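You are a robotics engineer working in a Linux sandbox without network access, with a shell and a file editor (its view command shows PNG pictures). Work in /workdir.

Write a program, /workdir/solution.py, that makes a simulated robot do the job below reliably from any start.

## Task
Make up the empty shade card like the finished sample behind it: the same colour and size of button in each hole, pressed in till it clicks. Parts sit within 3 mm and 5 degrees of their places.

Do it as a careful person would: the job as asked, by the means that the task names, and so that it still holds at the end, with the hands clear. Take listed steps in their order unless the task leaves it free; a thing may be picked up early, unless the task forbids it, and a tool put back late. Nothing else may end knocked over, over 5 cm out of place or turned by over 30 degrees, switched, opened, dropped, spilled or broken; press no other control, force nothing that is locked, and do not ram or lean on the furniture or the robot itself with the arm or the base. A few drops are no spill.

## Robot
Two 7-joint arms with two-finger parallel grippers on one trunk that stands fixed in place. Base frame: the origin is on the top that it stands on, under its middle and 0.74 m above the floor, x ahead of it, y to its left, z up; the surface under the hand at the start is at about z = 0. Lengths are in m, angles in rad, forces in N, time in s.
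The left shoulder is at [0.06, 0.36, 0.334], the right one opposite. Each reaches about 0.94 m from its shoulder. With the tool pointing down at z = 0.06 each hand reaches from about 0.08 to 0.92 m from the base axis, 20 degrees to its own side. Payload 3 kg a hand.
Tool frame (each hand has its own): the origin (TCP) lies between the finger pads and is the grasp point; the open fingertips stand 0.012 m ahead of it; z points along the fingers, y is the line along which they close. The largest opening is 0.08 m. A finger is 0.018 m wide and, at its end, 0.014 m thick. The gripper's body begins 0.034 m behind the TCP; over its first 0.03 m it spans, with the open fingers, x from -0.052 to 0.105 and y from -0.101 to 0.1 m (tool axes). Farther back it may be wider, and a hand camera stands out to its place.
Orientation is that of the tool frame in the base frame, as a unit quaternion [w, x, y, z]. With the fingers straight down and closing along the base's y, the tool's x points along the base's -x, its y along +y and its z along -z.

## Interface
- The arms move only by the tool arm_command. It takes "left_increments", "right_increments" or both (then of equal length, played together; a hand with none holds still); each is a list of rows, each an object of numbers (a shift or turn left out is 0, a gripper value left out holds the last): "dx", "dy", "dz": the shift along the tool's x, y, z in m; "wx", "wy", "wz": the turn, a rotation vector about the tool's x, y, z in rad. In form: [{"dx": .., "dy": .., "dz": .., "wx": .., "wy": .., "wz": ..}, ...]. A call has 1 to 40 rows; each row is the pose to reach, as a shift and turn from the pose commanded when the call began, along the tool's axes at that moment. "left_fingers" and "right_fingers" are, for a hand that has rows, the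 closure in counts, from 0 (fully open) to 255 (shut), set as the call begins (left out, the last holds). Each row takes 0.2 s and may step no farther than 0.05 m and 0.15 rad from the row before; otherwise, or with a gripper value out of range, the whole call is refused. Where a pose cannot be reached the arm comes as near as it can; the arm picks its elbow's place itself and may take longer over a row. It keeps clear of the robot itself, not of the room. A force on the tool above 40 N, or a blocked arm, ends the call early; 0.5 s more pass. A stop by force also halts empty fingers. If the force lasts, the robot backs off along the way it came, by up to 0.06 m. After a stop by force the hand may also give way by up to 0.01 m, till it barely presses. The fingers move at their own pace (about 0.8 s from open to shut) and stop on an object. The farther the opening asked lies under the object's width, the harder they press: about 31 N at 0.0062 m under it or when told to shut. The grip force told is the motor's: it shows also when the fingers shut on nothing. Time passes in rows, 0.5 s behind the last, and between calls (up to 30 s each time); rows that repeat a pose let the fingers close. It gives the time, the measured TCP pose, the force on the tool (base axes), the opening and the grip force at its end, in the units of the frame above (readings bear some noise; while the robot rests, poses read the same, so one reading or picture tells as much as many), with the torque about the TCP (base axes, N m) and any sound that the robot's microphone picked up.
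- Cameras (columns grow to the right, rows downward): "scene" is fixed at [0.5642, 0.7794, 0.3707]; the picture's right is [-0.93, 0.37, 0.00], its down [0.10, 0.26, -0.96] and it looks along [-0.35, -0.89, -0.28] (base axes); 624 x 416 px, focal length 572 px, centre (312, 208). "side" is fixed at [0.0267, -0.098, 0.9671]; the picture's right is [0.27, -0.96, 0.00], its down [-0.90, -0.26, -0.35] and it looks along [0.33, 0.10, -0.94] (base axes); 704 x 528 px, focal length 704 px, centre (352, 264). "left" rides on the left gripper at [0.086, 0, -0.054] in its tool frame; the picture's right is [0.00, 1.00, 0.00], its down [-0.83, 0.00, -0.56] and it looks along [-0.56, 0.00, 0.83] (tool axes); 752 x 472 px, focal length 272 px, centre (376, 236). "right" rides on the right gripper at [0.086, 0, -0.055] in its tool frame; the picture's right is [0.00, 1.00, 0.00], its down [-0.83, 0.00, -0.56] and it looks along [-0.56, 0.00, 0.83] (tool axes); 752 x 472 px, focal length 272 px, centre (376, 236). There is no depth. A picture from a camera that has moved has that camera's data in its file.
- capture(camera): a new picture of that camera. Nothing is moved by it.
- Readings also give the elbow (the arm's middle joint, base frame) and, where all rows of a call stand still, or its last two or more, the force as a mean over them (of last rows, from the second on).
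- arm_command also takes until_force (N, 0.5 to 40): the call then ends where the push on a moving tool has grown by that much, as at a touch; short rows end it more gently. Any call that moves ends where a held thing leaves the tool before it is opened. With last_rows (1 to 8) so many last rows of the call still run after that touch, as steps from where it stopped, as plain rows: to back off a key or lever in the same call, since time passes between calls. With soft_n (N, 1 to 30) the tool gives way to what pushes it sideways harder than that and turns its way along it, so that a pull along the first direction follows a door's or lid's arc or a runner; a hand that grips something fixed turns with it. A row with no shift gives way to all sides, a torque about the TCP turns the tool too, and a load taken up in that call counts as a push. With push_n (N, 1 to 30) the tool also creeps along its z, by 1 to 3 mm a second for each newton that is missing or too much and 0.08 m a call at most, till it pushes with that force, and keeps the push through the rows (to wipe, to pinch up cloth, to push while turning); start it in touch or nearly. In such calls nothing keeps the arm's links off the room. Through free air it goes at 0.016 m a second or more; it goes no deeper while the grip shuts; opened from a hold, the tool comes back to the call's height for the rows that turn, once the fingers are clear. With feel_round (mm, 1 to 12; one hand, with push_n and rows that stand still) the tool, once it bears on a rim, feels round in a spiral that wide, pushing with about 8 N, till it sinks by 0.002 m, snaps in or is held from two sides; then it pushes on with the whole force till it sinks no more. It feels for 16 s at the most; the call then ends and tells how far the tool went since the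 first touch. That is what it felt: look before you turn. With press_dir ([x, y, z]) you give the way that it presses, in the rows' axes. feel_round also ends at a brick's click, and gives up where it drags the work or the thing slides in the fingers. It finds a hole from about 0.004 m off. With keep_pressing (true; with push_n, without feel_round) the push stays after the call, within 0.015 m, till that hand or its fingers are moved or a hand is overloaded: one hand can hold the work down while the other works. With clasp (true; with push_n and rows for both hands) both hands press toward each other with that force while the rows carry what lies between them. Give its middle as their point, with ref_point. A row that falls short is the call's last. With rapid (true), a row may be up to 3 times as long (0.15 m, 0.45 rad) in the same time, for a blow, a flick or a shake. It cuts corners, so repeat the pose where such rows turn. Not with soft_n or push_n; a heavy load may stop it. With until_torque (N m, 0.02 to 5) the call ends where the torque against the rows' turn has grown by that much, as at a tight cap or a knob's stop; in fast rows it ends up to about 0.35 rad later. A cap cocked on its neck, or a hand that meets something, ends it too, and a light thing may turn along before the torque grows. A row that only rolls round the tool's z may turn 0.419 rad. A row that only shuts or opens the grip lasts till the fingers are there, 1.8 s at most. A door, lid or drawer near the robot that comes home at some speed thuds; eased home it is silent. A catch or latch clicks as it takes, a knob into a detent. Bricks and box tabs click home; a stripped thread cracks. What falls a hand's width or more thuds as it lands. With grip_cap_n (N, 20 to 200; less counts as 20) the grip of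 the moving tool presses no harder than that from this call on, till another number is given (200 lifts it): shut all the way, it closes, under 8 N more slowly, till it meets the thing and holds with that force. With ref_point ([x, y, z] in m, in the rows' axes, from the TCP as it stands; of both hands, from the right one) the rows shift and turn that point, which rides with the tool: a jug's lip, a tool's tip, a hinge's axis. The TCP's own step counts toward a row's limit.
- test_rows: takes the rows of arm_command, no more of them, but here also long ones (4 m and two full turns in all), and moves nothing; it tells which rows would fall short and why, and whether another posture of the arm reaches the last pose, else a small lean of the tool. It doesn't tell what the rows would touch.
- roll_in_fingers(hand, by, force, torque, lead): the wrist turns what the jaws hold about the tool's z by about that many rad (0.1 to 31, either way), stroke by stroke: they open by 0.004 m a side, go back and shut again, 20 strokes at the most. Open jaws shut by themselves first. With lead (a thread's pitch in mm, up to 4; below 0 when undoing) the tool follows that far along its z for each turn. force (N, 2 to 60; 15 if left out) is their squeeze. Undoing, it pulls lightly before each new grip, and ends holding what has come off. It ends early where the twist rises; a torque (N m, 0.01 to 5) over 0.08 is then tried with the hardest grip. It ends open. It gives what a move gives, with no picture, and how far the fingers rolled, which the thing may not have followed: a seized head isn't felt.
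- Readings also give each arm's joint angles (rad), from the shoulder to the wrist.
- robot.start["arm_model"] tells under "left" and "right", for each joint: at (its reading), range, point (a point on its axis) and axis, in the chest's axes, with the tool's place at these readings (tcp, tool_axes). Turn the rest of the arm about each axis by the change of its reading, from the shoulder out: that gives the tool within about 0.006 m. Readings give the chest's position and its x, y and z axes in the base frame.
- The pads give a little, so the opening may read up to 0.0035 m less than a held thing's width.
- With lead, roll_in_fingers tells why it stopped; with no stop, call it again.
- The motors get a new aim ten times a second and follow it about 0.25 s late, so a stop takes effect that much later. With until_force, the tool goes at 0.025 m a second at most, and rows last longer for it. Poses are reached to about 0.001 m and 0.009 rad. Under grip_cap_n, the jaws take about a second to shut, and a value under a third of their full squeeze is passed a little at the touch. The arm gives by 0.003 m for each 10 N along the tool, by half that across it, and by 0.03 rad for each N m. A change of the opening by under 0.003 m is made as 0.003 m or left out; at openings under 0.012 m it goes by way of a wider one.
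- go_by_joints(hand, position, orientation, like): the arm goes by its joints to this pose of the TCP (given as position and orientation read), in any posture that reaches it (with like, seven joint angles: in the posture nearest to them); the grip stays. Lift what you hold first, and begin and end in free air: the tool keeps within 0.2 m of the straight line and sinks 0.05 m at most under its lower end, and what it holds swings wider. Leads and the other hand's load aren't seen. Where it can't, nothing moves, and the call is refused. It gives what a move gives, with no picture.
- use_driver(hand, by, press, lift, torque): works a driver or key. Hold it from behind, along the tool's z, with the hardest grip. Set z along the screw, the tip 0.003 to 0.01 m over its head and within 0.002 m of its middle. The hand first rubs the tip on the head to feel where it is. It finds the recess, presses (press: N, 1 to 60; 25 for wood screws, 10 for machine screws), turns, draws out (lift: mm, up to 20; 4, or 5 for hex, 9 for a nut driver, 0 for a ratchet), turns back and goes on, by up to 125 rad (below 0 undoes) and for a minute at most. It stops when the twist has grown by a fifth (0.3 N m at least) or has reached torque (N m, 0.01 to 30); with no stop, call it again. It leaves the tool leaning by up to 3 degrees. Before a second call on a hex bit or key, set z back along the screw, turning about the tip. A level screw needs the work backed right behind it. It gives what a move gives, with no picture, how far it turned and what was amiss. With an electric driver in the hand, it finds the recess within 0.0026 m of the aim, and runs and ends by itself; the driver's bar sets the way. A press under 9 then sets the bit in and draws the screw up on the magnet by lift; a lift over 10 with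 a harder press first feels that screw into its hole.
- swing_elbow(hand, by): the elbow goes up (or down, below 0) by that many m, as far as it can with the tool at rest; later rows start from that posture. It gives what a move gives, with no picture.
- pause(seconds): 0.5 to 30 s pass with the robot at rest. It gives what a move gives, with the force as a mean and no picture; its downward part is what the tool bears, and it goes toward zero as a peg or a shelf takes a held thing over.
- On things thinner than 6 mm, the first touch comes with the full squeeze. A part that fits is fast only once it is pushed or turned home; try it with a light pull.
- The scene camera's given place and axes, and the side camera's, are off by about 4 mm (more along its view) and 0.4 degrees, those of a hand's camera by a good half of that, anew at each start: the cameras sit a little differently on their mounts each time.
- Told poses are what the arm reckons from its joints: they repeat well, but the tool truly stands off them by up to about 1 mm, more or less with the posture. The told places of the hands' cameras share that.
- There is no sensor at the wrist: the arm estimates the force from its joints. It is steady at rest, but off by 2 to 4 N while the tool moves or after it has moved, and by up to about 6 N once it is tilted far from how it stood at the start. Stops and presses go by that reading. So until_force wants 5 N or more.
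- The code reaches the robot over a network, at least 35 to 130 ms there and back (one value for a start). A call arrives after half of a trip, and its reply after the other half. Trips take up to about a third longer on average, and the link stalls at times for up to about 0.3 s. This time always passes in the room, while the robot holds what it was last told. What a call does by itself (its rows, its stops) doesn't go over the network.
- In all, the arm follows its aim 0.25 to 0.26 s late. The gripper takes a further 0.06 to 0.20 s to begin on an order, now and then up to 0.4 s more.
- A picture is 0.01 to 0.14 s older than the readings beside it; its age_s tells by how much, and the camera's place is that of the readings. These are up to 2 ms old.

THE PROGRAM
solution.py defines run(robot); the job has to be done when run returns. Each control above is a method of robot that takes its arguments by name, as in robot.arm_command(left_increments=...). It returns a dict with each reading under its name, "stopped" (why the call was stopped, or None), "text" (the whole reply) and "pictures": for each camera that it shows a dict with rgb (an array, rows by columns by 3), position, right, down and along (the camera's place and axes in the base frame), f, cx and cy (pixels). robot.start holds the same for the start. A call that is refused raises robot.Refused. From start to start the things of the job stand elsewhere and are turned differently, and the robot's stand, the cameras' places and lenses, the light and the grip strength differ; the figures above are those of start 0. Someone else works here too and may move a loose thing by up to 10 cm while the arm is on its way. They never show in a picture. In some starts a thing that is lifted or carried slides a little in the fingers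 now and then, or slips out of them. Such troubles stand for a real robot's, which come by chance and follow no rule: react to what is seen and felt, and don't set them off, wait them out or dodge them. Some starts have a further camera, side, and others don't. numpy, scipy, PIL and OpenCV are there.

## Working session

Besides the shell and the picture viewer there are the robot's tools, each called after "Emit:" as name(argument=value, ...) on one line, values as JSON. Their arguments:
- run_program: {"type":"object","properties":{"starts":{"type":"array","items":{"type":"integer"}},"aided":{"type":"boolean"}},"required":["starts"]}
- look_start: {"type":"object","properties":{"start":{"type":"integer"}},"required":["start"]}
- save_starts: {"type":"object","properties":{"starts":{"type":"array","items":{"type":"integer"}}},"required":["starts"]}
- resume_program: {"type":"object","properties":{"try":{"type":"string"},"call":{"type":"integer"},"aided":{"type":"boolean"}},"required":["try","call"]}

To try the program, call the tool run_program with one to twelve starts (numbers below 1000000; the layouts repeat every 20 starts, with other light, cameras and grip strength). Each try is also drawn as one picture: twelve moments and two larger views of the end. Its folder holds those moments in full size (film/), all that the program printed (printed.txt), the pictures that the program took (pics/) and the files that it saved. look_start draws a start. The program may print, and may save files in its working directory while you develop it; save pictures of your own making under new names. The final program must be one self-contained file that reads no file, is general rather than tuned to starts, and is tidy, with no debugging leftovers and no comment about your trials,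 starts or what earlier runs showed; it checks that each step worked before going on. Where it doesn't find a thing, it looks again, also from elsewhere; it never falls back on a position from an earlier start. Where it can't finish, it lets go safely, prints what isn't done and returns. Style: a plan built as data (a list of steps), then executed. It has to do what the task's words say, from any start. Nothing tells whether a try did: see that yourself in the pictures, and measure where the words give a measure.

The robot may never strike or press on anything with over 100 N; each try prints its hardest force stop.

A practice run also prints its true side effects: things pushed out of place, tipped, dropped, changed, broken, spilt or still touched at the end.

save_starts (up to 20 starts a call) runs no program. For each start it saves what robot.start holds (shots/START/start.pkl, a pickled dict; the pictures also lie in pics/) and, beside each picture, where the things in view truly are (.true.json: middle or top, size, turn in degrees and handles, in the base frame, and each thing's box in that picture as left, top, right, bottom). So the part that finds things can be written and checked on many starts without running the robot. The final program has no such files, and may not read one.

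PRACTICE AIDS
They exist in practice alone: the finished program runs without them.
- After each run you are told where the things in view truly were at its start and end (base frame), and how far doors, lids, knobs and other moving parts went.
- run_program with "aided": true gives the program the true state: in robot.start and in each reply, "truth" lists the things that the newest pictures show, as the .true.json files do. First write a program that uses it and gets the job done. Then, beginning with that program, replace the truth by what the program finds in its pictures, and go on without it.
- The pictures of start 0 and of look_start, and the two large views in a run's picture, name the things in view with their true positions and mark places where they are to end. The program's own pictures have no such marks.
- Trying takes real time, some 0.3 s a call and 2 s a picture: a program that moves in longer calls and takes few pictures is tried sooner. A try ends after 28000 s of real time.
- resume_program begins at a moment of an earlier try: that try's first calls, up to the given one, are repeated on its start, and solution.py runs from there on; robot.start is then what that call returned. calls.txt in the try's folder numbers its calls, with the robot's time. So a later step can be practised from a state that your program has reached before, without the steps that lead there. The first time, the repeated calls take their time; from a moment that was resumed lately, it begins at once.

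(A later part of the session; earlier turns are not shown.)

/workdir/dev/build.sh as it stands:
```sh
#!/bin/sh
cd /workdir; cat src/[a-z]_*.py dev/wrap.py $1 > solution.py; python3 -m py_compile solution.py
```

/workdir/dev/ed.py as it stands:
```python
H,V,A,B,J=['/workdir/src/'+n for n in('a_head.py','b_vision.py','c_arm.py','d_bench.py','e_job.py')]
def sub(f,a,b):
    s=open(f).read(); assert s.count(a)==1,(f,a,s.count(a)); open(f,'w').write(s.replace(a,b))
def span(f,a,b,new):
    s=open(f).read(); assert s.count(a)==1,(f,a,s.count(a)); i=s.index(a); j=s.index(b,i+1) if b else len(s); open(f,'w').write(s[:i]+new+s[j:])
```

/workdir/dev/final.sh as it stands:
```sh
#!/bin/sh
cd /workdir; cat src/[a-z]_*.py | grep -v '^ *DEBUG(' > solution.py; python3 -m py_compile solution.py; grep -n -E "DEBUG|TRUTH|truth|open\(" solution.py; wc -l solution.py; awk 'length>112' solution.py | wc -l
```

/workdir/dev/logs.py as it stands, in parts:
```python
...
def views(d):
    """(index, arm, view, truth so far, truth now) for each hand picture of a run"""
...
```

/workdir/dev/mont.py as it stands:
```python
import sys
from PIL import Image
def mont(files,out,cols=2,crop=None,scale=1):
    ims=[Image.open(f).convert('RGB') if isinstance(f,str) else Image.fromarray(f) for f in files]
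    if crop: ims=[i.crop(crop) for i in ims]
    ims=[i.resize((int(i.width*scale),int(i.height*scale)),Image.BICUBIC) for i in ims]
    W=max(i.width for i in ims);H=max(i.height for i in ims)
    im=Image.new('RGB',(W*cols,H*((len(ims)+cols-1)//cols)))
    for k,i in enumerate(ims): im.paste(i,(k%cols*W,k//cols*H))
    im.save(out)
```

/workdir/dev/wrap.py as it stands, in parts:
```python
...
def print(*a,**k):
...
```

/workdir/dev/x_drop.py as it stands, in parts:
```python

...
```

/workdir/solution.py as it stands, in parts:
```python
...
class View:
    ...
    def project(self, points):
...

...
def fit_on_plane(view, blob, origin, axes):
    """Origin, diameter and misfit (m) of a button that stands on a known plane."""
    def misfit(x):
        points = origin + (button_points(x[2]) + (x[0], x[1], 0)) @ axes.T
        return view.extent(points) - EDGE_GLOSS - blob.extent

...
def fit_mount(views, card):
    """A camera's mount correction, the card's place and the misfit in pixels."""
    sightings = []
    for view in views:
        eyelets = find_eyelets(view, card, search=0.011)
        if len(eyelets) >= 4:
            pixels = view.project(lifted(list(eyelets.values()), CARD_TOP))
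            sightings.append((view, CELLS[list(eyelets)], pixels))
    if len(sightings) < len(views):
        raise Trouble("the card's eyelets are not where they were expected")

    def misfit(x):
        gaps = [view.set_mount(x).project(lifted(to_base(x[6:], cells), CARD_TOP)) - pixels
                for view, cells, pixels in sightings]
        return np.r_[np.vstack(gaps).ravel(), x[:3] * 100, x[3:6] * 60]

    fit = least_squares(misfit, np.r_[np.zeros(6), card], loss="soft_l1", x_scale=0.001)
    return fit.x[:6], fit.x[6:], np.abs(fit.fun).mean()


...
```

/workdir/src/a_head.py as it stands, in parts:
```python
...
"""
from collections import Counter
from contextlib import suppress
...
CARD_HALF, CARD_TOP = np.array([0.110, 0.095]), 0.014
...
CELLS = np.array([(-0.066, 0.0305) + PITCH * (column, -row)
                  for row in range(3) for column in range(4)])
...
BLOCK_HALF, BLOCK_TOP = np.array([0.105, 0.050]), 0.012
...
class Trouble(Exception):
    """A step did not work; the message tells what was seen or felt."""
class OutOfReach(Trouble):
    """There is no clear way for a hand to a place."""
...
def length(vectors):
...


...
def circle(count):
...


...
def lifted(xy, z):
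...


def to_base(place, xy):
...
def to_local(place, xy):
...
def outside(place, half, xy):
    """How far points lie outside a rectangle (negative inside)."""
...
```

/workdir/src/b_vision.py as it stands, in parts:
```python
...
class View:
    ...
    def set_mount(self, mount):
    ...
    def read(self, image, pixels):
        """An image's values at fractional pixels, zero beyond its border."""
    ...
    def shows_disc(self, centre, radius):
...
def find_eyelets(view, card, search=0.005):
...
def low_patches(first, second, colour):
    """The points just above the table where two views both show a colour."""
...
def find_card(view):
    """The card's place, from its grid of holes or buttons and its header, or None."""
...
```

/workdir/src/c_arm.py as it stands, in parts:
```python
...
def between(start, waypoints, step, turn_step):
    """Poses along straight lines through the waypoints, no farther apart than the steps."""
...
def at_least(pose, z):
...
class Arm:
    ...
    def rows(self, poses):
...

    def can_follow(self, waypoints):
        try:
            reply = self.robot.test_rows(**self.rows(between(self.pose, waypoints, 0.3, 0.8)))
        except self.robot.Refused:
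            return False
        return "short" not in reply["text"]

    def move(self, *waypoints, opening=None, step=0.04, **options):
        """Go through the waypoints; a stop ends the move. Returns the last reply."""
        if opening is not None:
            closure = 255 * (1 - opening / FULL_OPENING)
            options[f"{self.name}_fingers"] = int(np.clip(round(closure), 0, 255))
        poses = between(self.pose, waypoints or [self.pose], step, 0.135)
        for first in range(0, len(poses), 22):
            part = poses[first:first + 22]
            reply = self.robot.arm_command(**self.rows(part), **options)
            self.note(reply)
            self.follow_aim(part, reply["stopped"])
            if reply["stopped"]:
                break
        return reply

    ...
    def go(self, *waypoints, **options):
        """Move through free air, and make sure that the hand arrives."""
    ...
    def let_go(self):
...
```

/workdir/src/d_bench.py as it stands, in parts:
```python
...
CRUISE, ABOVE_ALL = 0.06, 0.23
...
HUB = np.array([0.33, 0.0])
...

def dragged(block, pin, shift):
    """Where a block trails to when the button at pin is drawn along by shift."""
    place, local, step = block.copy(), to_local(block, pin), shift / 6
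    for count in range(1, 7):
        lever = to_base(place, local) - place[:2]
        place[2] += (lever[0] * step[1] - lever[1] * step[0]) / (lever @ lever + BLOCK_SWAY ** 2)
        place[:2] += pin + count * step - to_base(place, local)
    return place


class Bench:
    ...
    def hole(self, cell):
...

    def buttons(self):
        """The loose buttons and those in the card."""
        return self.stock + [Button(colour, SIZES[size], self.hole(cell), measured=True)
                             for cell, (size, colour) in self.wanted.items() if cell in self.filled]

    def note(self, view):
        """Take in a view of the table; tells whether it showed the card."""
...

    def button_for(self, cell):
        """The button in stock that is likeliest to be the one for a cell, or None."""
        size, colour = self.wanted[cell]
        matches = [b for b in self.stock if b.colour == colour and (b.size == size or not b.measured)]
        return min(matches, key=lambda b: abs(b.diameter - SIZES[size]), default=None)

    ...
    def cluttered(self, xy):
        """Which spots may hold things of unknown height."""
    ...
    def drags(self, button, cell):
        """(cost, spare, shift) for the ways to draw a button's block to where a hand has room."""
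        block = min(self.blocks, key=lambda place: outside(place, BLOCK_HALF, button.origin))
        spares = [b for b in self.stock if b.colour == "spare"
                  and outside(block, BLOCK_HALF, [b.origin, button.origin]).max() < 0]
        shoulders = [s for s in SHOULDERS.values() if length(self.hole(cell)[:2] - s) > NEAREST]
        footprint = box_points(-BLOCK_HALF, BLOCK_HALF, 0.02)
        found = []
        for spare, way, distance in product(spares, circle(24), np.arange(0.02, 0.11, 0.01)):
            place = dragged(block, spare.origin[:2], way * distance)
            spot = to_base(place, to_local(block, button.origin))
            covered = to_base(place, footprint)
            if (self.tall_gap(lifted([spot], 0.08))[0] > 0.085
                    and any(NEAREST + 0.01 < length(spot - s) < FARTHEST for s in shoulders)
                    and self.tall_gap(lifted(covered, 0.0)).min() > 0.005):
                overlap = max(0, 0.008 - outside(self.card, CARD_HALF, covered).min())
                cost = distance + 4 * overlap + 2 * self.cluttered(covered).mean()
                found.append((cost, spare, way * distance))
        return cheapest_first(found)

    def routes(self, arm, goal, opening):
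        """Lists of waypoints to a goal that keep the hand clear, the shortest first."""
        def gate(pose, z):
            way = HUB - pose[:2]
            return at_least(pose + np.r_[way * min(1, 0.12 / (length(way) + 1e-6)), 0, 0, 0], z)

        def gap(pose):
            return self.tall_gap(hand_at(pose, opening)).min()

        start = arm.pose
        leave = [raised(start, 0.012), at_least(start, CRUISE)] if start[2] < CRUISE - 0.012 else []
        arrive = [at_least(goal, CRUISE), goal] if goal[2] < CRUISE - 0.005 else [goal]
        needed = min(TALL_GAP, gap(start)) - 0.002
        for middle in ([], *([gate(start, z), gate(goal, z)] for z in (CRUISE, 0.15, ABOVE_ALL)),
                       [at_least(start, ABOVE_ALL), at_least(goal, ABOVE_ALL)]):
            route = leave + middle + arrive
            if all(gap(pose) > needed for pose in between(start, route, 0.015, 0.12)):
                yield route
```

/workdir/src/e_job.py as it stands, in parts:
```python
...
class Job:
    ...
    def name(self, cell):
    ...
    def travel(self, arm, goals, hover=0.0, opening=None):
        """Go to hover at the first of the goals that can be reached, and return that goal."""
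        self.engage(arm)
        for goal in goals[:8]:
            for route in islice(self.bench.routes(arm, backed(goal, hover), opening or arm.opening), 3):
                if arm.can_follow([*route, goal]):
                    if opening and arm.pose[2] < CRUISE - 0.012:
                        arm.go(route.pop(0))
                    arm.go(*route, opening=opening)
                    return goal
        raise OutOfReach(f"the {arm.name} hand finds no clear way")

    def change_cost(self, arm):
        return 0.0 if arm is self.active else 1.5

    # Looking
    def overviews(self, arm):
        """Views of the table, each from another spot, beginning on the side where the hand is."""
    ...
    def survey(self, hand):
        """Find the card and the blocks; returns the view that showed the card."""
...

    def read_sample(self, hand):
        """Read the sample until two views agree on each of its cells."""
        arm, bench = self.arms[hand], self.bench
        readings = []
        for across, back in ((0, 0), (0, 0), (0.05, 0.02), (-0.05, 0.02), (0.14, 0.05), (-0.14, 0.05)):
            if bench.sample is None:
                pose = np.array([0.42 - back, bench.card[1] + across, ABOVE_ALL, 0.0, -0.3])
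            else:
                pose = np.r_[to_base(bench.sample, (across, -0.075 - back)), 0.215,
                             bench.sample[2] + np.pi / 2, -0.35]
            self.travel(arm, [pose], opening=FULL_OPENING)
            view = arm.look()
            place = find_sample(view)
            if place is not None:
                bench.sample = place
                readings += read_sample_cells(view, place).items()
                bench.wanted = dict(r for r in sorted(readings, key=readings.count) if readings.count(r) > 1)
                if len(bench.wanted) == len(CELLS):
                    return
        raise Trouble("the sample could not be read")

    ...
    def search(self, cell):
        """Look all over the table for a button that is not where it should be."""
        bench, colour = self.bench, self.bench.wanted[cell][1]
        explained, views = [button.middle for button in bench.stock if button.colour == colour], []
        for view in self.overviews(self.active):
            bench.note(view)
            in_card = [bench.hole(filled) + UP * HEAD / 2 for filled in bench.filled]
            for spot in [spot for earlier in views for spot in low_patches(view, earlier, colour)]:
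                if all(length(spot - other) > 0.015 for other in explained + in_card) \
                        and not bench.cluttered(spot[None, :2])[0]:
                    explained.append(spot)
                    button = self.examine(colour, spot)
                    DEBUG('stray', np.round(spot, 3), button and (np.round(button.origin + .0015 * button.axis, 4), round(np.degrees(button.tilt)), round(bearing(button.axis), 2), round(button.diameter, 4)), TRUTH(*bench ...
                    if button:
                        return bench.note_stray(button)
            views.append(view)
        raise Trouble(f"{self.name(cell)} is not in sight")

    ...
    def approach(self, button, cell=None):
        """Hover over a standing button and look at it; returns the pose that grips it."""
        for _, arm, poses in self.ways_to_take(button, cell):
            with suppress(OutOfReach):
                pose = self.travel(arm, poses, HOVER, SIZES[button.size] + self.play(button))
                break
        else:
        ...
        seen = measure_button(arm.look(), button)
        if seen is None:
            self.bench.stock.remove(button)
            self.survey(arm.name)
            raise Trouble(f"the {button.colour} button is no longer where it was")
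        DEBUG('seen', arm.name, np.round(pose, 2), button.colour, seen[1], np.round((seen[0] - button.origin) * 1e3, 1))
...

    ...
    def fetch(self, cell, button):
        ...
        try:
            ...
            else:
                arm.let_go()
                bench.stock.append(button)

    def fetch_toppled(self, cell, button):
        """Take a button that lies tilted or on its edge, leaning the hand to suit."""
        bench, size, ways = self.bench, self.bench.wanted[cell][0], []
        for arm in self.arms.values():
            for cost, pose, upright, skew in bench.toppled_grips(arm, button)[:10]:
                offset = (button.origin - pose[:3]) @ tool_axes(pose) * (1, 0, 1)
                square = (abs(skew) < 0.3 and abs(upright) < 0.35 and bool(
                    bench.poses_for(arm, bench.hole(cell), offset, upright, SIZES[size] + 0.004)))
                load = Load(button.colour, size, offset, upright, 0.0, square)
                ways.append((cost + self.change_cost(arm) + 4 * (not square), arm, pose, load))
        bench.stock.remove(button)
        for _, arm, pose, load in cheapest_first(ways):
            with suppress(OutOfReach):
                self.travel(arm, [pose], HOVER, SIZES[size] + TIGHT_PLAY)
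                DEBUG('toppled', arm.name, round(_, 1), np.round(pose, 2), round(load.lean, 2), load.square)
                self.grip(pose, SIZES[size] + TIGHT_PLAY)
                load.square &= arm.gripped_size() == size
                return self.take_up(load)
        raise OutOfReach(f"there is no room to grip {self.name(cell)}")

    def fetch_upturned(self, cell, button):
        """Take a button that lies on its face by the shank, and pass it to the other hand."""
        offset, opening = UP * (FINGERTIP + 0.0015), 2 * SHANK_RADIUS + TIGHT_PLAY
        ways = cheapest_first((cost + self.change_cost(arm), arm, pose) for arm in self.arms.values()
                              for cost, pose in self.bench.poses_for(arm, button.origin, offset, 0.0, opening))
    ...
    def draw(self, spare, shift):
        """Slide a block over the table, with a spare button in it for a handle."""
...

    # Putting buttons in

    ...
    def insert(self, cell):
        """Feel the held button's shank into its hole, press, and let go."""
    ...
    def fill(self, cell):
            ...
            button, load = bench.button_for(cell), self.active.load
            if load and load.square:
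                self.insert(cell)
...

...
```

```bash
cd /workdir && python3 - <<'E'
import sys; sys.path.insert(0,'dev')
from ed import *
sub(H,'from collections import Counter','import re\nfrom collections import Counter')
span(A,'    def can_follow(self','    def move(self','''    def can_follow(self, waypoints):
        """Whether all of a way is in reach; a lift-off need not be quite straight."""
        poses = between(self.pose, waypoints, 0.3, 0.8)
        try:
            short = re.search(r"short: row ([\\d, ]+)", self.robot.test_rows(**self.rows(poses))["text"])
        except self.robot.Refused:
            return False
        missed = [poses[int(row) - 1] for row in re.findall(r"\\d+", short[1])] if short else []
        return all(length(pose[:2] - self.pose[:2]) < 1e-6 and pose is not poses[-1] for pose in missed)

''')
span(B,'''        def gate(pose, z):''','''        def gap(pose):''','')
sub(B,'''def dragged(block''','''def toward_hub(pose, z):
    """A pose moved toward the open middle of the table, and up to z."""
    way = HUB - pose[:2]
    return at_least(pose + np.r_[way * min(1, 0.12 / (length(way) + 1e-6)), 0, 0, 0], z)


def dragged(block''')
sub(B,'''        for middle in ([], *([gate(start, z), gate(goal, z)] for z in (CRUISE, 0.15, ABOVE_ALL)),
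                       [at_least(start, ABOVE_ALL), at_least(goal, ABOVE_ALL)]):''','''        detours = [[toward_hub(start, z), toward_hub(goal, z)] for z in (CRUISE, 0.15, ABOVE_ALL)]
        for middle in ([], *detours, [at_least(start, ABOVE_ALL), at_least(goal, ABOVE_ALL)]):''')
sub(B,'''        block = min(self.blocks, key=lambda place: outside(place, BLOCK_HALF, button.origin))
''','''        block = self.block_nearest(button.origin)
''')
sub(B,'''    def buttons(self):''','''    def block_nearest(self, spot):
        return min(self.blocks, key=lambda place: outside(place, BLOCK_HALF, spot), default=None)

    def buttons(self):''')
sub(B,'''    def button_for(self, cell):''','''    def note_drag(self, spare, shift):
        """Move a block and its buttons along with the spare that it was drawn by."""
        block = self.block_nearest(spare.origin)
        place = dragged(block, spare.origin[:2], shift)
        for button in self.stock:
            if outside(block, BLOCK_HALF, button.origin) < 0:
                button.origin = lifted(to_base(place, to_local(block, button.origin)), button.origin[2])
        block[:] = place

    def button_for(self, cell):''')
sub(J,'''                    return goal
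        raise OutOfReach(f"the {arm.name} hand finds no clear way")''','''                    return goal
        if goals and arm.pose[2] < 0.1:
            for route in islice(self.bench.routes(arm, toward_hub(arm.pose, 0.15), arm.opening), 1):
                arm.go(*route)
                return self.travel(arm, goals, hover, opening)
        raise OutOfReach(f"the {arm.name} hand finds no clear way")''')
sub(J,'''    def read_sample(self, hand):''','''    def revisit_block(self, spot):
        """Look on from other spots until the block nearest to a spot has been seen anew."""
        before = self.bench.block_nearest(spot)
        for view in self.overviews(self.active):
            self.bench.note(view)
            if all(block is not before for block in self.bench.blocks):
                return

    def read_sample(self, hand):''')
sub(J,'''            self.bench.stock.remove(button)
            self.survey(arm.name)
''','''            self.bench.stock.remove(button)
            self.revisit_block(button.origin)
''')
span(J,'''        arm.let_go()
        return (arm.position - start)[:2]''','    # Putting buttons in','''        arm.let_go()
        self.bench.note_drag(spare, (arm.position - start)[:2])
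        return (arm.position - start)[:2]

    def make_room(self, cell, button):
        drags = self.bench.drags(button, cell)
        if not drags:
            raise OutOfReach(f"{self.name(cell)} is out of reach")
        _, spare, shift = drags[0]
        shift = self.draw(spare, shift)
        self.drawn.append((spare.origin, shift))
        self.revisit_block(spare.origin)

    def put_blocks_back(self):
        while self.drawn:
            spot, shift = self.drawn[-1]
            spares = [button for button in self.bench.stock if length(button.origin - spot) < 0.015]
            if not spares:
                self.revisit_block(spot)
                raise Trouble("the block that was slid aside is no longer where it was left")
            rest = shift + self.draw(spares[0], -shift)
            self.drawn[-1] = (spares[0].origin, rest)
            if length(rest) > 0.008:
                raise Trouble("the block did not slide all the way back")
            self.drawn.pop()

''')
sub(J,'''            if load and load.square:''','''            if load and load.square and (load.size, load.colour) == (size, colour):''')
E
sed -n 1,14p runs/014_start105/debug.txt | cut -c1-150
cat > dev/d8.py <<'E'
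exec(open('/workdir/dev/logs.py').read())
import sys
for run in sys.argv[1:]:
    card=None; out=[]
    end=int(re.search(r'\[(\d+)\] STEP take_stock',open(run+'/debug.txt').read())[1])
    for i,a,v,T,now in views(run):
        if i>end: break
        v.set_mount(np.zeros(6))
        if a.axes[2,0]>.2:
            c=find_card(v); card=c if c is not None else card; out.append('|'+a.name[0]+('' if c is not None else '?'))
        elif abs(a.axes[2,0])<.1:
            e=find_eyelets(v,card,.011); H=to_base(card,CELLS)
            out.append('%d/%d:%.0f'%(len(e),sum(v.shows_disc(lifted(h,CARD_TOP),.009) for h in H),1e3*max([length(e[c]-H[c]) for c in e],default=0)))
    print(run[-3:],*out)
E
python3 dev/d8.py runs/014*
```

```text
[0] STEP clear_hands ()
[2] STEP survey ('right',)
[4] STEP read_sample ('right',)
[13] STEP calibrate ('right',)
[25] calib right [ 2.7  1.   4.3 -2.9 -4.3 -3.6] [ 0.2636 -0.0704 -1.5707] 0.27
[25] STEP calibrate ('left',)
[39] TROUBLE the card's eyelets are not where they were expected
[39] STEP calibrate ('left',)
[51] calib left [-2.5 -2.6 -6.  -1.2 -3.2 -1.7] [ 0.2632 -0.0709 -1.5673] 0.12
[51] STEP take_stock ()
[57] STEP fill (8,)
[60] rims [0.54] 28.0
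[60] seen left [ 0.26  0.12  0.02 -0.88  0.  ] pink 0.028 [ 1.6 -0.6 -0. ]
[66] card 1 1 0.6304347826086957
100 |r |r 12/12:4 11/11:4 12/12:3 |l 12/12:3 11/11:1 12/12:3
101 |r |r 12/12:2 11/11:2 12/12:3 |l 12/12:1 11/11:4 11/11:6
102 |r |r 12/12:5 0/10:0 0/12:0 |r 12/12:4 10/10:5 12/12:6 |l 12/12:5 11/11:6 12/12:8
103 |r |r 12/12:4 12/12:5 11/11:4 |l 12/12:2 11/11:2 12/12:2
104 |r |r 12/12:2 0/11:0 0/12:0 |r 12/12:2 11/11:3 12/12:5 |l 12/12:1 11/11:4 12/12:5
105 |r |r 12/12:2 11/11:5 12/12:6 |l 12/12:8 11/11:11 3/12:11 |l 12/12:3 11/11:5 12/12:9
106 |r |r 12/12:2 11/11:3 12/12:2 |l 12/12:5 11/11:5 12/12:6
107 |r |r 12/12:1 11/11:3 12/12:5 |l 12/12:3 11/11:5 12/12:5
108 |r |r 12/12:1 11/11:2 12/12:1 |l 12/12:3 11/11:3 12/12:4
109 |r |r 12/12:6 11/11:6 12/12:5 |l 12/12:1 11/11:1 12/12:1
```

```bash
cd /workdir && python3 - <<'E'
import sys; sys.path.insert(0,'dev')
from ed import *
span(V,'''        eyelets = find_eyelets(view, card, search=0.011)''','''
    def misfit(x):
        gaps = [view.set_mount''','''        eyelets = find_eyelets(view, card, search=0.018)
        shown = sum(view.shows_disc(hole, 0.015) for hole in lifted(to_base(card, CELLS), CARD_TOP))
        if len(eyelets) < max(6, shown - 1):
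            raise Trouble("the card's eyelets are not where they were expected")
        pixels = view.project(lifted(list(eyelets.values()), CARD_TOP))
        sightings.append((view, CELLS[list(eyelets)], pixels))
''')
E
sed -i 's/card,.011/card,.018/; s/CARD_TOP),.009/CARD_TOP),.015/' dev/d8.py; python3 dev/d8.py runs/014* runs/013*; sh dev/build.sh
```

```text
100 |r |r 12/12:4 11/11:4 12/11:3 |l 12/12:3 11/10:1 12/12:3
101 |r |r 12/12:2 11/11:2 12/11:3 |l 12/12:1 11/11:4 11/11:6
102 |r |r 12/11:5 5/10:17 3/12:17 |r 12/11:4 10/9:5 12/12:6 |l 12/12:5 11/10:6 12/12:8
103 |r |r 12/12:4 12/11:5 11/11:4 |l 12/12:2 11/11:2 12/11:2
104 |r |r 12/12:2 0/10:0 3/11:19 |r 12/12:2 11/10:3 12/12:5 |l 12/12:1 11/11:4 12/11:5
105 |r |r 12/12:2 11/11:5 12/12:6 |l 12/12:8 11/10:11 12/11:14 |l 12/12:3 11/11:5 12/11:9
106 |r |r 12/12:2 11/10:3 12/12:2 |l 12/12:5 11/11:5 12/11:6
107 |r |r 12/12:1 11/11:3 12/11:5 |l 12/12:3 11/11:5 12/11:5
108 |r |r 12/12:1 11/11:2 12/11:1 |l 12/12:3 11/11:3 12/11:4
109 |r |r 12/12:6 11/11:6 12/12:5 |l 12/12:1 11/11:1 12/11:1
t81 |r |r 12/12:1 4/11:15 4/11:16 |r 12/12:2 12/11:1 11/11:2 |l 12/12:2 11/11:2 12/11:3
t93 |r |r 12/12:3 12/11:3 11/11:4 |l 12/12:1 11/11:2 11/11:2
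```

Emit:
run_program(starts=[106,109,118])

```text
start 106: the program ran to its end; ended at 273 s after 264 calls; force stops 0; side effects: none; picture: runs/015_start106/film.png
truly, at the start (base frame, m): empty shade card middle [0.298, -0.038, 0.007], turned -91.0 degrees; large teal button middle [0.295, 0.223, 0.014], turned 79.0 degrees; medium orange button middle [0.35, 0.212, 0.014], turned 79.0 degrees; large purple button middle [0.405, 0.201, 0.014], turned 79.0 degrees; small purple button middle [0.46, 0.191, 0.014], turned 79.0 degrees; medium pink button middle [0.284, 0.166, 0.014], turned 79.0 degrees; large pink button middle [0.394, 0.144, 0.014], turned 79.0 degrees; medium purple button middle [0.449, 0.134, 0.014], turned 79.0 degrees; medium teal button middle [0.157, -0.214, 0.014], turned 99.0 degrees; small pink button middle [0.323, -0.189, 0.014], turned 99.0 degrees; small teal button middle [0.166, -0.271, 0.014], turned 99.0 degrees; large orange button middle [0.221, -0.263, 0.014], turned 99.0 degrees; small orange button middle [0.276, -0.254, 0.014], turned 99.0 degrees; finished sample card middle [0.566, -0.108, 0.091], turned -97.0 degrees; orange button pot middle [0.455, -0.39, 0.021], turned -90.0 degrees; teal button pot middle [0.37, -0.39, 0.021], turned -90.0 degrees
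truly, at the end (base frame, m): empty shade card middle [0.299, -0.038, 0.007], turned -91.0 degrees; large teal button middle [0.236, -0.019, 0.016], turned 65.0 degrees; medium orange button middle [0.281, -0.116, 0.016], turned 49.0 degrees; large purple button middle [0.235, -0.067, 0.016], turned 35.0 degrees; small purple button middle [0.329, -0.069, 0.016], turned 44.0 degrees; medium pink button middle [0.284, 0.028, 0.016], turned 73.0 degrees; large pink button middle [0.237, 0.029, 0.016], turned 49.0 degrees; medium purple button middle [0.282, -0.068, 0.016], turned 54.0 degrees; medium teal button middle [0.283, -0.02, 0.016], turned 154.0 degrees; small pink button middle [0.331, 0.027, 0.016], turned 115.0 degrees; small teal button middle [0.33, -0.021, 0.016], turned 167.0 degrees; large orange button middle [0.234, -0.115, 0.016], turned 172.0 degrees; small orange button middle [0.328, -0.117, 0.016], turned 108.0 degrees
All twelve buttons clicked home.

start 109: the program ran to its end; ended at 316 s after 279 calls; force stops 0; side effects: none; picture: runs/015_start109/film.png
truly, at the start (base frame, m): empty shade card middle [0.28, -0.011, 0.007], turned 93.0 degrees; large teal button middle [0.173, 0.206, 0.014], turned 88.0 degrees; medium orange button middle [0.229, 0.204, 0.014], turned 88.0 degrees; large purple button middle [0.285, 0.202, 0.014], turned 88.0 degrees; small purple button middle [0.341, 0.2, 0.014], turned 88.0 degrees; medium pink button middle [0.171, 0.148, 0.014], turned 88.0 degrees; large pink button middle [0.283, 0.144, 0.014], turned 88.0 degrees; medium purple button middle [0.339, 0.142, 0.014], turned 88.0 degrees; medium teal button middle [0.151, -0.178, 0.014], turned 78.0 degrees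; small pink button middle [0.315, -0.213, 0.014], turned 78.0 degrees; small teal button middle [0.139, -0.235, 0.014], turned 78.0 degrees; large orange button middle [0.193, -0.247, 0.014], turned 78.0 degrees; small orange button middle [0.248, -0.258, 0.014], turned 78.0 degrees; finished sample card middle [0.533, -0.025, 0.091], turned -93.0 degrees; leaflet middle [0.579, -0.53, 0.133], turned -90.0 degrees; orange button pot middle [0.405, -0.34, 0.021], turned -90.0 degrees
truly, at the end (base frame, m): empty shade card middle [0.281, -0.012, 0.007], turned 93.0 degrees; large teal button middle [0.346, -0.027, 0.016], turned 7.0 degrees; medium orange button middle [0.294, 0.067, 0.016], turned 32.0 degrees; large purple button middle [0.343, 0.021, 0.016], turned 82.0 degrees; small purple button middle [0.249, 0.017, 0.016], turned 56.0 degrees; medium pink button middle [0.301, -0.077, 0.016], turned 61.0 degrees; large pink button middle [0.348, -0.075, 0.016], turned 101.0 degrees; medium purple button middle [0.296, 0.019, 0.016], turned 79.0 degrees; medium teal button middle [0.299, -0.029, 0.016], turned 117.0 degrees; small pink button middle [0.254, -0.079, 0.016], turned 78.0 degrees; small teal button middle [0.252, -0.031, 0.016], turned 125.0 degrees; large orange button middle [0.341, 0.069, 0.016], turned 165.0 degrees; small orange button middle [0.247, 0.065, 0.016], turned 136.0 degrees
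fill: the button slipped out of the fingers
All twelve buttons clicked home.

start 118: the program ran to its end; ended at 252 s after 220 calls; force stops 0; side effects: none; picture: runs/015_start118/film.png
truly, at the start (base frame, m): empty shade card middle [0.341, -0.066, 0.007], turned -84.0 degrees; large teal button middle [0.32, 0.202, 0.014], turned 104.0 degrees; medium orange button middle [0.374, 0.216, 0.014], turned 104.0 degrees; large purple button middle [0.429, 0.229, 0.014], turned 104.0 degrees; small purple button middle [0.483, 0.242, 0.014], turned 104.0 degrees; medium pink button middle [0.334, 0.146, 0.014], turned 104.0 degrees; large pink button middle [0.443, 0.173, 0.014], turned 104.0 degrees; medium purple button middle [0.497, 0.186, 0.014], turned 104.0 degrees; medium teal button middle [0.184, -0.259, 0.014], turned 89.0 degrees; small pink button middle [0.352, -0.262, 0.014], turned 89.0 degrees; small teal button middle [0.183, -0.317, 0.014], turned 89.0 degrees; large orange button middle [0.239, -0.318, 0.014], turned 89.0 degrees; small orange button middle [0.295, -0.319, 0.014], turned 89.0 degrees; finished sample card middle [0.585, -0.067, 0.091], turned -81.0 degrees; orange button pot middle [0.455, -0.39, 0.021], turned -90.0 degrees; teal button pot middle [0.37, -0.39, 0.021], turned -90.0 degrees
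truly, at the end (base frame, m): empty shade card middle [0.342, -0.066, 0.007], turned -84.0 degrees; large teal button middle [0.276, -0.055, 0.016], turned 73.0 degrees; medium orange button middle [0.333, -0.146, 0.016], turned 84.0 degrees; large purple button middle [0.281, -0.103, 0.016], turned 59.0 degrees; small purple button middle [0.375, -0.093, 0.016], turned 65.0 degrees; medium pink button middle [0.318, -0.002, 0.016], turned 96.0 degrees; large pink button middle [0.271, -0.007, 0.016], turned 70.0 degrees; medium purple button middle [0.328, -0.098, 0.016], turned 74.0 degrees; medium teal button middle [0.323, -0.05, 0.016], turned -172.0 degrees; small pink button middle [0.365, 0.003, 0.016], turned 104.0 degrees; small teal button middle [0.37, -0.045, 0.016], turned -177.0 degrees; large orange button middle [0.286, -0.15, 0.016], turned -167.0 degrees; small orange button middle [0.379, -0.141, 0.016], turned 111.0 degrees
All twelve buttons clicked home.
```

```bash
cd /workdir && cat > dev/sum.sh <<'E'
#!/bin/sh
for d in "$@"; do echo "== $d"; grep -E "stray|toppled|\] take|set down|handover|TROUBLE|top |spare|test |press.*False|press \([^0]|press \(0.0, [^0]" $d/debug.txt | grep -v -e '->' -e "TROUBLE drop" | sed 's/np.float64//g; s/array//' | cut -c1-130 | awk '{k=$0; sub(/^\[[0-9]+\]/,"",k); if(k!=p) print; p=k}' | head -${N:-25}; done
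E
sh dev/sum.sh runs/015*
```

```text
== runs/015_start106
[94]    test left hand would fall short: row 4 (row 4: the arm would meet the other arm; short by 0.005 m and 0.017 rad; another p
[95]    test left hand would fall short: row 6 (row 6: the arm would meet the other arm; short by 0.004 m and 0.0 rad; another pos
[96]    test left hand would fall short: row 6 (row 6: the arm would meet the other arm; short by 0.006 m and 0.0 rad; another pos
[97]    test left hand would fall short: row 4 (row 4: the arm would meet the other arm; short by 0.004 m and 0.017 rad; another p
[98]    test left hand would fall short: row 6 (row 6: the arm would meet the other arm; short by 0.004 m and 0.0 rad; another pos
[99]    test left hand would fall short: row 6 (row 6: the arm would meet the other arm; short by 0.006 m and 0.0 rad; another pos
[100]    test left hand would fall short: row 4 (row 4: the arm would meet the other arm; short by 0.004 m and 0.017 rad; another 
[101]    test left hand would fall short: row 6 (row 6: the arm would meet the other arm; short by 0.004 m and 0.0 rad; another po
[102]    test left hand would fall short: row 6 (row 6: the arm would meet the other arm; short by 0.006 m and 0.0 rad; another po
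[103]    test left hand would fall short: row 4 (row 4: the arm would meet the other arm; short by 0.005 m and 0.017 rad; another 
[104]    test left hand would fall short: row 6 (row 6: the arm would meet the other arm; short by 0.004 m and 0.0 rad; another po
[105]    test left hand would fall short: row 6 (row 6: the arm would meet the other arm; short by 0.006 m and 0.0 rad; another po
[106]    test left hand would fall short: row 5 (row 5: the arm would meet the other arm; short by 0.004 m and 0.017 rad; another 
[107]    test left hand would fall short: row 7 (row 7: the arm would meet the other arm; short by 0.004 m and 0.0 rad; another po
[108]    test left hand would fall short: row 7 (row 7: the arm would meet the other arm; short by 0.006 m and 0.0 rad; another po
[110]    test left hand would fall short: row 2 (row 2: the arm would meet the other arm; short by 0.004 m and 0.017 rad; another 
[111]    test left hand would fall short: row 4 (row 4: the arm would meet the other arm; short by 0.004 m and 0.0 rad; another po
[112]    test left hand would fall short: row 4 (row 4: the arm would meet the other arm; short by 0.005 m and 0.0 rad; another po
[113]    test left hand would fall short: row 2 (row 2: the arm would meet the other arm; short by 0.005 m and 0.017 rad; another 
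[114]    test left hand would fall short: row 4 (row 4: the arm would meet the other arm; short by 0.004 m and 0.0 rad; another po
[115]    test left hand would fall short: row 4 (row 4: the arm would meet the other arm; short by 0.005 m and 0.0 rad; another po
[116]    test left hand would fall short: row 2 (row 2: the arm would meet the other arm; short by 0.005 m and 0.017 rad; another 
[117]    test left hand would fall short: row 4 (row 4: the arm would meet the other arm; short by 0.004 m and 0.0 rad; another po
[118]    test left hand would fall short: row 4 (row 4: the arm would meet the other arm; short by 0.005 m and 0.0 rad; another po
[119]    test left hand would fall short: row 2 (row 2: the arm would meet the other arm; short by 0.004 m and 0.017 rad; another 
== runs/015_start109
[176] press (0.0, 0.0) [0.2 0.4 8.8] False
[178] press (-1.5, 0.0) [-1.5 -1.1  1.9] True
[191] press (0.0, 0.0) [-0.   0.3  4.5] False
[193] press (-1.5, 0.0) [-0.3 -1.6  0.3] True
[201] seen left [ 0.2  -0.19  0.02 -1.47  0.  ] spare 0.028 [ 0.8  2.1 -0. ]
[224] press (0.0, 0.0) [-0.3  0.6 10.5] False
[225] TROUBLE the button slipped out of the fingers
[245] stray [ 0.393 -0.452  0.02 ] None None
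[254] stray [ 0.25 -0.03  0.02] (([ 0.2507, -0.032 ,  0.0166]), 0, (-1.66), (0.0176)) None
[259] top 12 [ 0.1 -0.  -0.7] True
[266] seen left [ 0.23 -0.17  0.02 -1.27  0.  ] spare 0.028 [ 2.   1.3 -0. ]
== runs/015_start118
[182] seen left [ 0.29 -0.26  0.02 -1.21  0.  ] spare 0.018 [ 1.9  1.5 -0. ]
[207] seen left [ 0.34 -0.25  0.02 -1.13  0.  ] spare 0.018 [ 0.1  1.6 -0. ]
```

View /workdir/runs/015_start109/film.png

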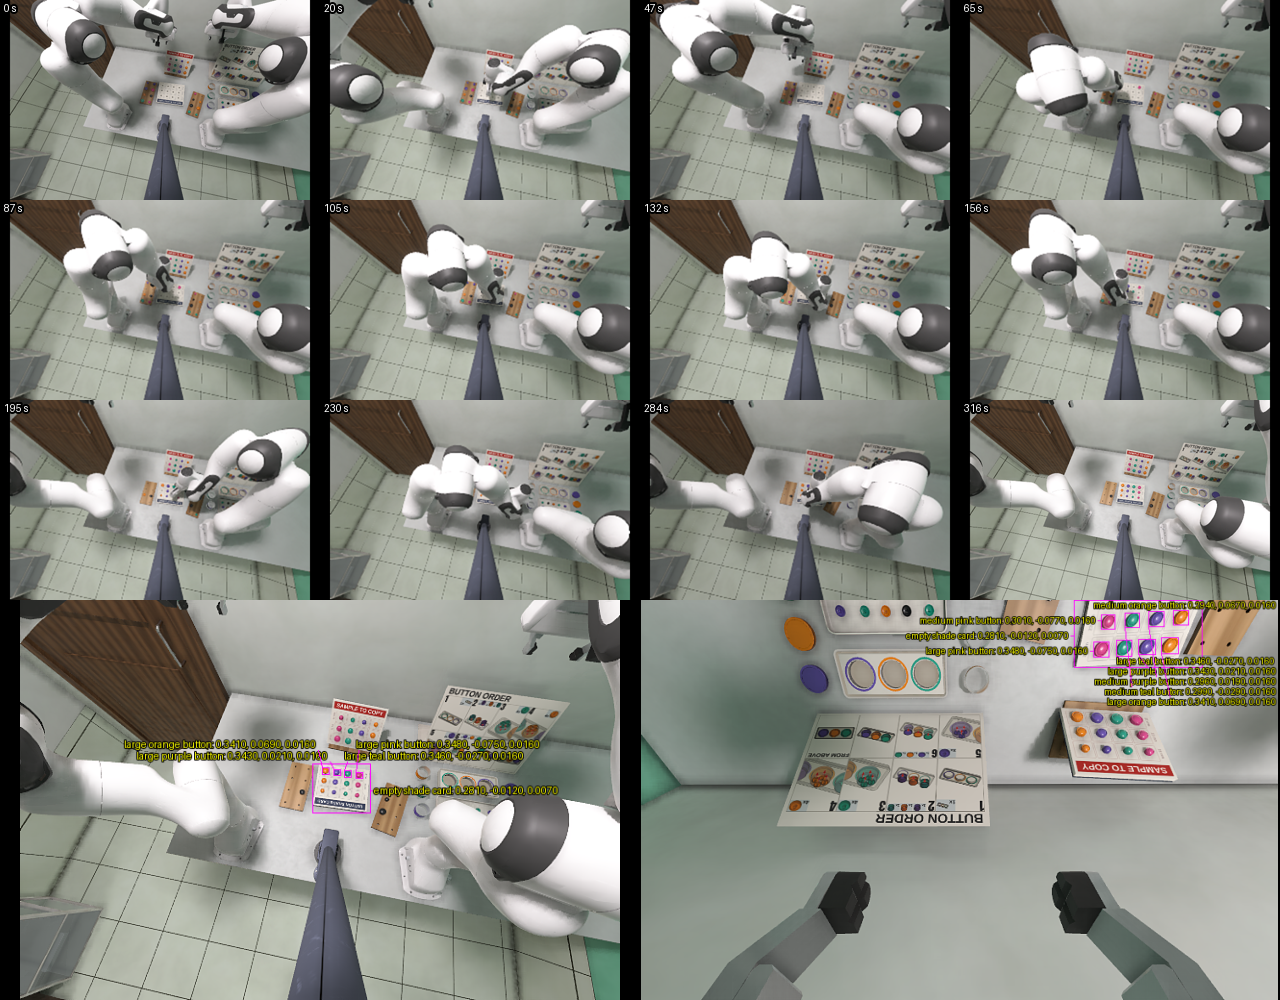

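```bash
cd /workdir && python3 - <<'E'
import sys; sys.path.insert(0,'dev')
from ed import *
span(J,'''            for spot in [spot for earlier in views''','''                    explained.append(spot)''','''            spots = [spot for earlier in views for spot in low_patches(view, earlier, colour)
                     if not bench.cluttered(spot[:2] + circle(12) * 0.015).any()]
            for spot in sorted(spots, key=lambda spot: length(spot - bench.hole(cell))):
                if all(length(spot - other) > 0.015 for other in explained + in_card):
''')
E
sed -i 's/|spare|test |/|spare|/' dev/sum.sh; sh dev/build.sh dev/x_drop.py
```

```text
(no output)
```

Emit:
run_program(starts=[93,85,90], aided=true)

```text
start 93: the program ran to its end; ended at 849 s after 778 calls; force stops 1, the hardest at 40 N; side effects: button order leaflet was pushed out of place; picture: runs/016_start93/film.png
truly, at the start (base frame, m): empty shade card middle [0.306, -0.041, 0.007], turned -78.0 degrees; large teal button middle [0.145, 0.195, 0.014], turned 100.0 degrees; medium orange button middle [0.201, 0.205, 0.014], turned 100.0 degrees; large purple button middle [0.256, 0.215, 0.014], turned 100.0 degrees; small purple button middle [0.311, 0.225, 0.014], turned 100.0 degrees; medium pink button middle [0.156, 0.138, 0.014], turned 100.0 degrees; large pink button middle [0.266, 0.158, 0.014], turned 100.0 degrees; medium purple button middle [0.321, 0.168, 0.014], turned 100.0 degrees; medium teal button middle [0.229, -0.215, 0.014], turned 91.0 degrees; small pink button middle [0.397, -0.212, 0.014], turned 91.0 degrees; small teal button middle [0.23, -0.273, 0.014], turned 91.0 degrees; large orange button middle [0.286, -0.272, 0.014],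 turned 91.0 degrees; small orange button middle [0.342, -0.271, 0.014], turned 91.0 degrees; orange button pot middle [0.455, -0.39, 0.021], turned -90.0 degrees; finished sample card middle [0.552, 0.024, 0.091], turned -92.0 degrees; teal button pot middle [0.37, -0.39, 0.021], turned -90.0 degrees
truly, at the end (base frame, m): empty shade card middle [0.302, -0.041, 0.007], turned -78.0 degrees; large teal button middle [0.236, -0.036, 0.016], turned 48.0 degrees; medium orange button middle [0.301, -0.121, 0.016], turned 52.0 degrees; large purple button middle [0.245, -0.083, 0.016], turned 89.0 degrees; small purple button middle [0.338, -0.064, 0.016], turned 91.0 degrees; medium pink button middle [0.272, 0.02, 0.016], turned 24.0 degrees; large pink button middle [0.226, 0.011, 0.016], turned 84.0 degrees; medium purple button middle [0.291, -0.074, 0.016], turned 59.0 degrees; medium teal button middle [0.282, -0.027, 0.016], turned 165.0 degrees; small pink button middle [0.318, 0.03, 0.016], turned 68.0 degrees; small teal button middle [0.328, -0.017, 0.016], turned 153.0 degrees; large orange button middle [0.255, -0.13, 0.016], turned 61.0 degrees; small orange button middle [0.347, -0.111, 0.016], turned 72.0 degrees
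fill: drop
fill: drop
fill: the large orange button does not go into its hole
fill: drop
All twelve buttons clicked home.

start 85: the program ran to its end; ended at 734 s after 721 calls; force stops 0; side effects: none; picture: runs/016_start85/film.png
truly, at the start (base frame, m): empty shade card middle [0.263, -0.071, 0.007], turned -90.0 degrees; large teal button middle [0.143, 0.151, 0.014], turned 101.0 degrees; medium orange button middle [0.198, 0.162, 0.014], turned 101.0 degrees; large purple button middle [0.253, 0.172, 0.014], turned 101.0 degrees; small purple button middle [0.308, 0.183, 0.014], turned 101.0 degrees; medium pink button middle [0.154, 0.094, 0.014], turned 101.0 degrees; large pink button middle [0.264, 0.116, 0.014], turned 101.0 degrees; medium purple button middle [0.319, 0.126, 0.014], turned 101.0 degrees; medium teal button middle [0.266, -0.245, 0.014], turned 96.0 degrees; small pink button middle [0.433, -0.226, 0.014], turned 96.0 degrees; small teal button middle [0.273, -0.303, 0.014], turned 96.0 degrees; large orange button middle [0.329, -0.296, 0.014], turned 96.0 degrees; small orange button middle [0.384, -0.29, 0.014], turned 96.0 degrees; finished sample card middle [0.529, -0.058, 0.091], turned -97.0 degrees; orange button pot middle [0.405, -0.39, 0.021], turned -90.0 degrees; teal button pot middle [0.32, -0.39, 0.021], turned -90.0 degrees
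truly, at the end (base frame, m): empty shade card middle [0.263, -0.072, 0.007], turned -90.0 degrees; large teal button middle [0.138, -0.017, 0.009], turned 99.0 degrees; medium orange button middle [0.246, -0.15, 0.016], turned -167.0 degrees; large purple button middle [0.199, -0.102, 0.016], turned 120.0 degrees; small purple button middle [0.293, -0.102, 0.016], turned 128.0 degrees; medium pink button middle [0.246, -0.006, 0.016], turned -179.0 degrees; large pink button middle [0.199, -0.006, 0.016], turned 147.0 degrees; medium purple button middle [0.246, -0.102, 0.016], turned 79.0 degrees; medium teal button middle [0.246, -0.054, 0.016], turned 95.0 degrees; small pink button middle [0.293, -0.006, 0.016], turned 167.0 degrees; small teal button middle [0.293, -0.054, 0.016], turned 157.0 degrees; large orange button middle [0.199, -0.15, 0.016], turned -28.0 degrees; small orange button middle [0.293, -0.15, 0.016], turned 56.0 degrees
fill: drop
fill: drop
fill: drop
fill: drop
Not pressed in: the large teal button

start 90: the program ran to its end; ended at 64 s after 65 calls; force stops 0; side effects: none; picture: runs/016_start90/film.png
truly, at the start (base frame, m): empty shade card middle [0.326, -0.032, 0.007], turned 83.0 degrees; large teal button middle [0.208, 0.189, 0.014], turned 107.0 degrees; medium orange button middle [0.261, 0.206, 0.014], turned 107.0 degrees; large purple button middle [0.314, 0.223, 0.014], turned 107.0 degrees; small purple button middle [0.368, 0.24, 0.014], turned 107.0 degrees; medium pink button middle [0.225, 0.134, 0.014], turned 107.0 degrees; large pink button middle [0.332, 0.167, 0.014], turned 107.0 degrees; medium purple button middle [0.385, 0.184, 0.014], turned 107.0 degrees; medium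 teal button middle [0.207, -0.218, 0.014], turned 88.0 degrees; small pink button middle [0.375, -0.223, 0.014], turned 88.0 degrees; small teal button middle [0.205, -0.276, 0.014], turned 88.0 degrees; large orange button middle [0.261, -0.277, 0.014], turned 88.0 degrees; small orange button middle [0.317, -0.279, 0.014], turned 88.0 degrees; finished sample card middle [0.56, -0.117, 0.091], turned -83.0 degrees; orange button pot middle [0.455, -0.39, 0.021], turned -90.0 degrees; leaflet middle [0.629, -0.58, 0.133], turned -90.0 degrees
truly, at the end (base frame, m): empty shade card middle [0.326, -0.032, 0.007], turned 83.0 degrees; large teal button middle [0.208, 0.189, 0.014], turned 107.0 degrees; medium orange button middle [0.261, 0.206, 0.014], turned 107.0 degrees; large purple button middle [0.314, 0.223, 0.014], turned 107.0 degrees; small purple button middle [0.368, 0.24, 0.014], turned 107.0 degrees; medium pink button middle [0.225, 0.134, 0.014], turned 107.0 degrees; large pink button middle [0.332, 0.167, 0.014], turned 107.0 degrees; medium purple button middle [0.385, 0.184, 0.014], turned 107.0 degrees; medium teal button middle [0.207, -0.218, 0.014], turned 88.0 degrees; small pink button middle [0.375, -0.223, 0.014], turned 88.0 degrees; small teal button middle [0.205, -0.276, 0.014], turned 88.0 degrees; large orange button middle [0.261, -0.277, 0.014], turned 88.0 degrees; small orange button middle [0.317, -0.279, 0.014], turned 88.0 degrees
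calibrate: the card's eyelets are not where they were expected
calibrate: the card's eyelets are not where they were expected
calibrate: the card's eyelets are not where they were expected
calibrate: the card's eyelets are not where they were expected
Not pressed in: any button
```

```bash
cd /workdir && cat runs/016_start90/debug.txt | cut -c1-140; cat > dev/d9.py <<'E'
exec(open('/workdir/dev/logs.py').read())
card=None; ims=[]
for i,a,v,T,now in views('runs/016_start90'):
    v.set_mount(np.zeros(6))
    if a.axes[2,0]>.2: c=find_card(v); card=c if c is not None else card; print(i,a.name,c)
    elif abs(a.axes[2,0])<.1:
        e=find_eyelets(v,card,.018); H=to_base(card,CELLS); im=v.picture['rgb'].copy()
        print(i,len(e),sum(v.shows_disc(lifted(h,CARD_TOP),.015) for h in H))
        for c in e: cv2.circle(im,tuple(v.project(lifted(e[c],CARD_TOP)).astype(int).tolist()),2,(255,0,0),-1)
        ims.append(im)
mont(ims[-3:-1],'/tmp/o.png',2)
E
python3 dev/d9.py | tail -8; N=200 sh dev/sum.sh runs/016_start93 | grep -E "stray|set down|TROUBLE" | cut -c1-60 | paste - - ; grep -E "40 N|above|blocked" runs/016_start93/debug.txt | head
```

```text
[0] STEP clear_hands ()
[2] STEP survey ('right',)
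[4] STEP read_sample ('right',)
[13] STEP calibrate ('right',)
[25] TROUBLE the card's eyelets are not where they were expected
[25] STEP calibrate ('right',)
[37] TROUBLE the card's eyelets are not where they were expected
[37] STEP calibrate ('right',)
[49] TROUBLE the card's eyelets are not where they were expected
[49] STEP calibrate ('right',)
[61] TROUBLE the card's eyelets are not where they were expected
[61] STEP clear_hands ()
39 right [ 0.32932302 -0.03384048  1.45229073]
42 7 12
45 7 10
48 5 12
51 right [ 0.32941187 -0.03336393  1.45366257]
54 9 12
57 8 11
60 6 12
[66] stray [0.267 0.087 0.01 ] (([0.2674, 0.0865, 0.0115]), 	[117] stray [ 0.269 -0.177  0.008] (([ 0.2693, -0.1772,  0.0
[147] TROUBLE the large orange button does not go into its h	[149] set down [ 0.51 -0.28  0.02  0.18  0.08] 0.0
[170] stray [ 0.512 -0.276  0.012] (([ 0.5128, -0.2795,  0.0	[210] stray [ 0.22  -0.177  0.01 ] (([ 0.22  , -0.1784,  0.0
[258] stray [0.307 0.051 0.026] (([0.3083, 0.0543, 0.0216]),	[300] stray [ 0.36  -0.082  0.024] (([ 0.3604, -0.0848,  0.0
[307] set down [ 0.54 -0.28  0.02  0.17 -0.3 ] 0.69	[328] stray [0.148 0.148 0.004] None ('T', [0.542, -0.28, 0.
[340] stray [ 0.542 -0.279  0.008] (([ 0.5402, -0.2793,  0.0	[389] stray [ 0.233 -0.256  0.022] (([ 0.2339, -0.2559,  0.0
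[426] stray [0.373 0.004 0.024] (([0.3724, 0.0043, 0.0235]),	[432] TROUBLE the fingers missed the purple button
[448] stray [ 0.369 -0.     0.022] (([ 3.709e-01, -3.000e-04	[455] set down [ 0.45  0.35  0.02 -0.03  0.6 ] -0.75
[473] stray [0.45  0.354 0.004] (([0.4499, 0.3507, 0.0063]),	[480] set down [ 0.45  0.35  0.02 -0.03  0.38] 0.0
[498] stray [0.454 0.357 0.004] (([0.4521, 0.3511, 0.0079]),	[535] stray [ 0.41  -0.265  0.004] (([ 0.4084, -0.2615,  0.0
[535] TROUBLE there is no room to grip the small orange butt	[550] stray [ 0.409 -0.262  0.012] (([ 0.4083, -0.2618,  0.0
[550] TROUBLE there is no room to grip the small orange butt	[568] stray [ 0.404 -0.256  0.024] (([ 0.4086, -0.2616,  0.0
[620] stray [0.151 0.194 0.014] (([0.1423, 0.1937, 0.013 ]),	[659] stray [0.249 0.204 0.022] (([0.2504, 0.2023, 0.02  ]),
[696] stray [0.221 0.072 0.012] (([0.222 , 0.0708, 0.0119]),	[703] set down [ 0.54 -0.28  0.02  0.17 -0.3 ] 0.84
[724] stray [ 0.54  -0.281  0.008] (([ 0.5377, -0.2808,  0.0	[760] stray [0.196 0.192 0.024] (([0.1964, 0.194 , 0.0193]),
[275]    -> 330.3 stopped in row 6 (right hand): the force on the tool passed its limit at 40 N (the readings are from after the snap
```

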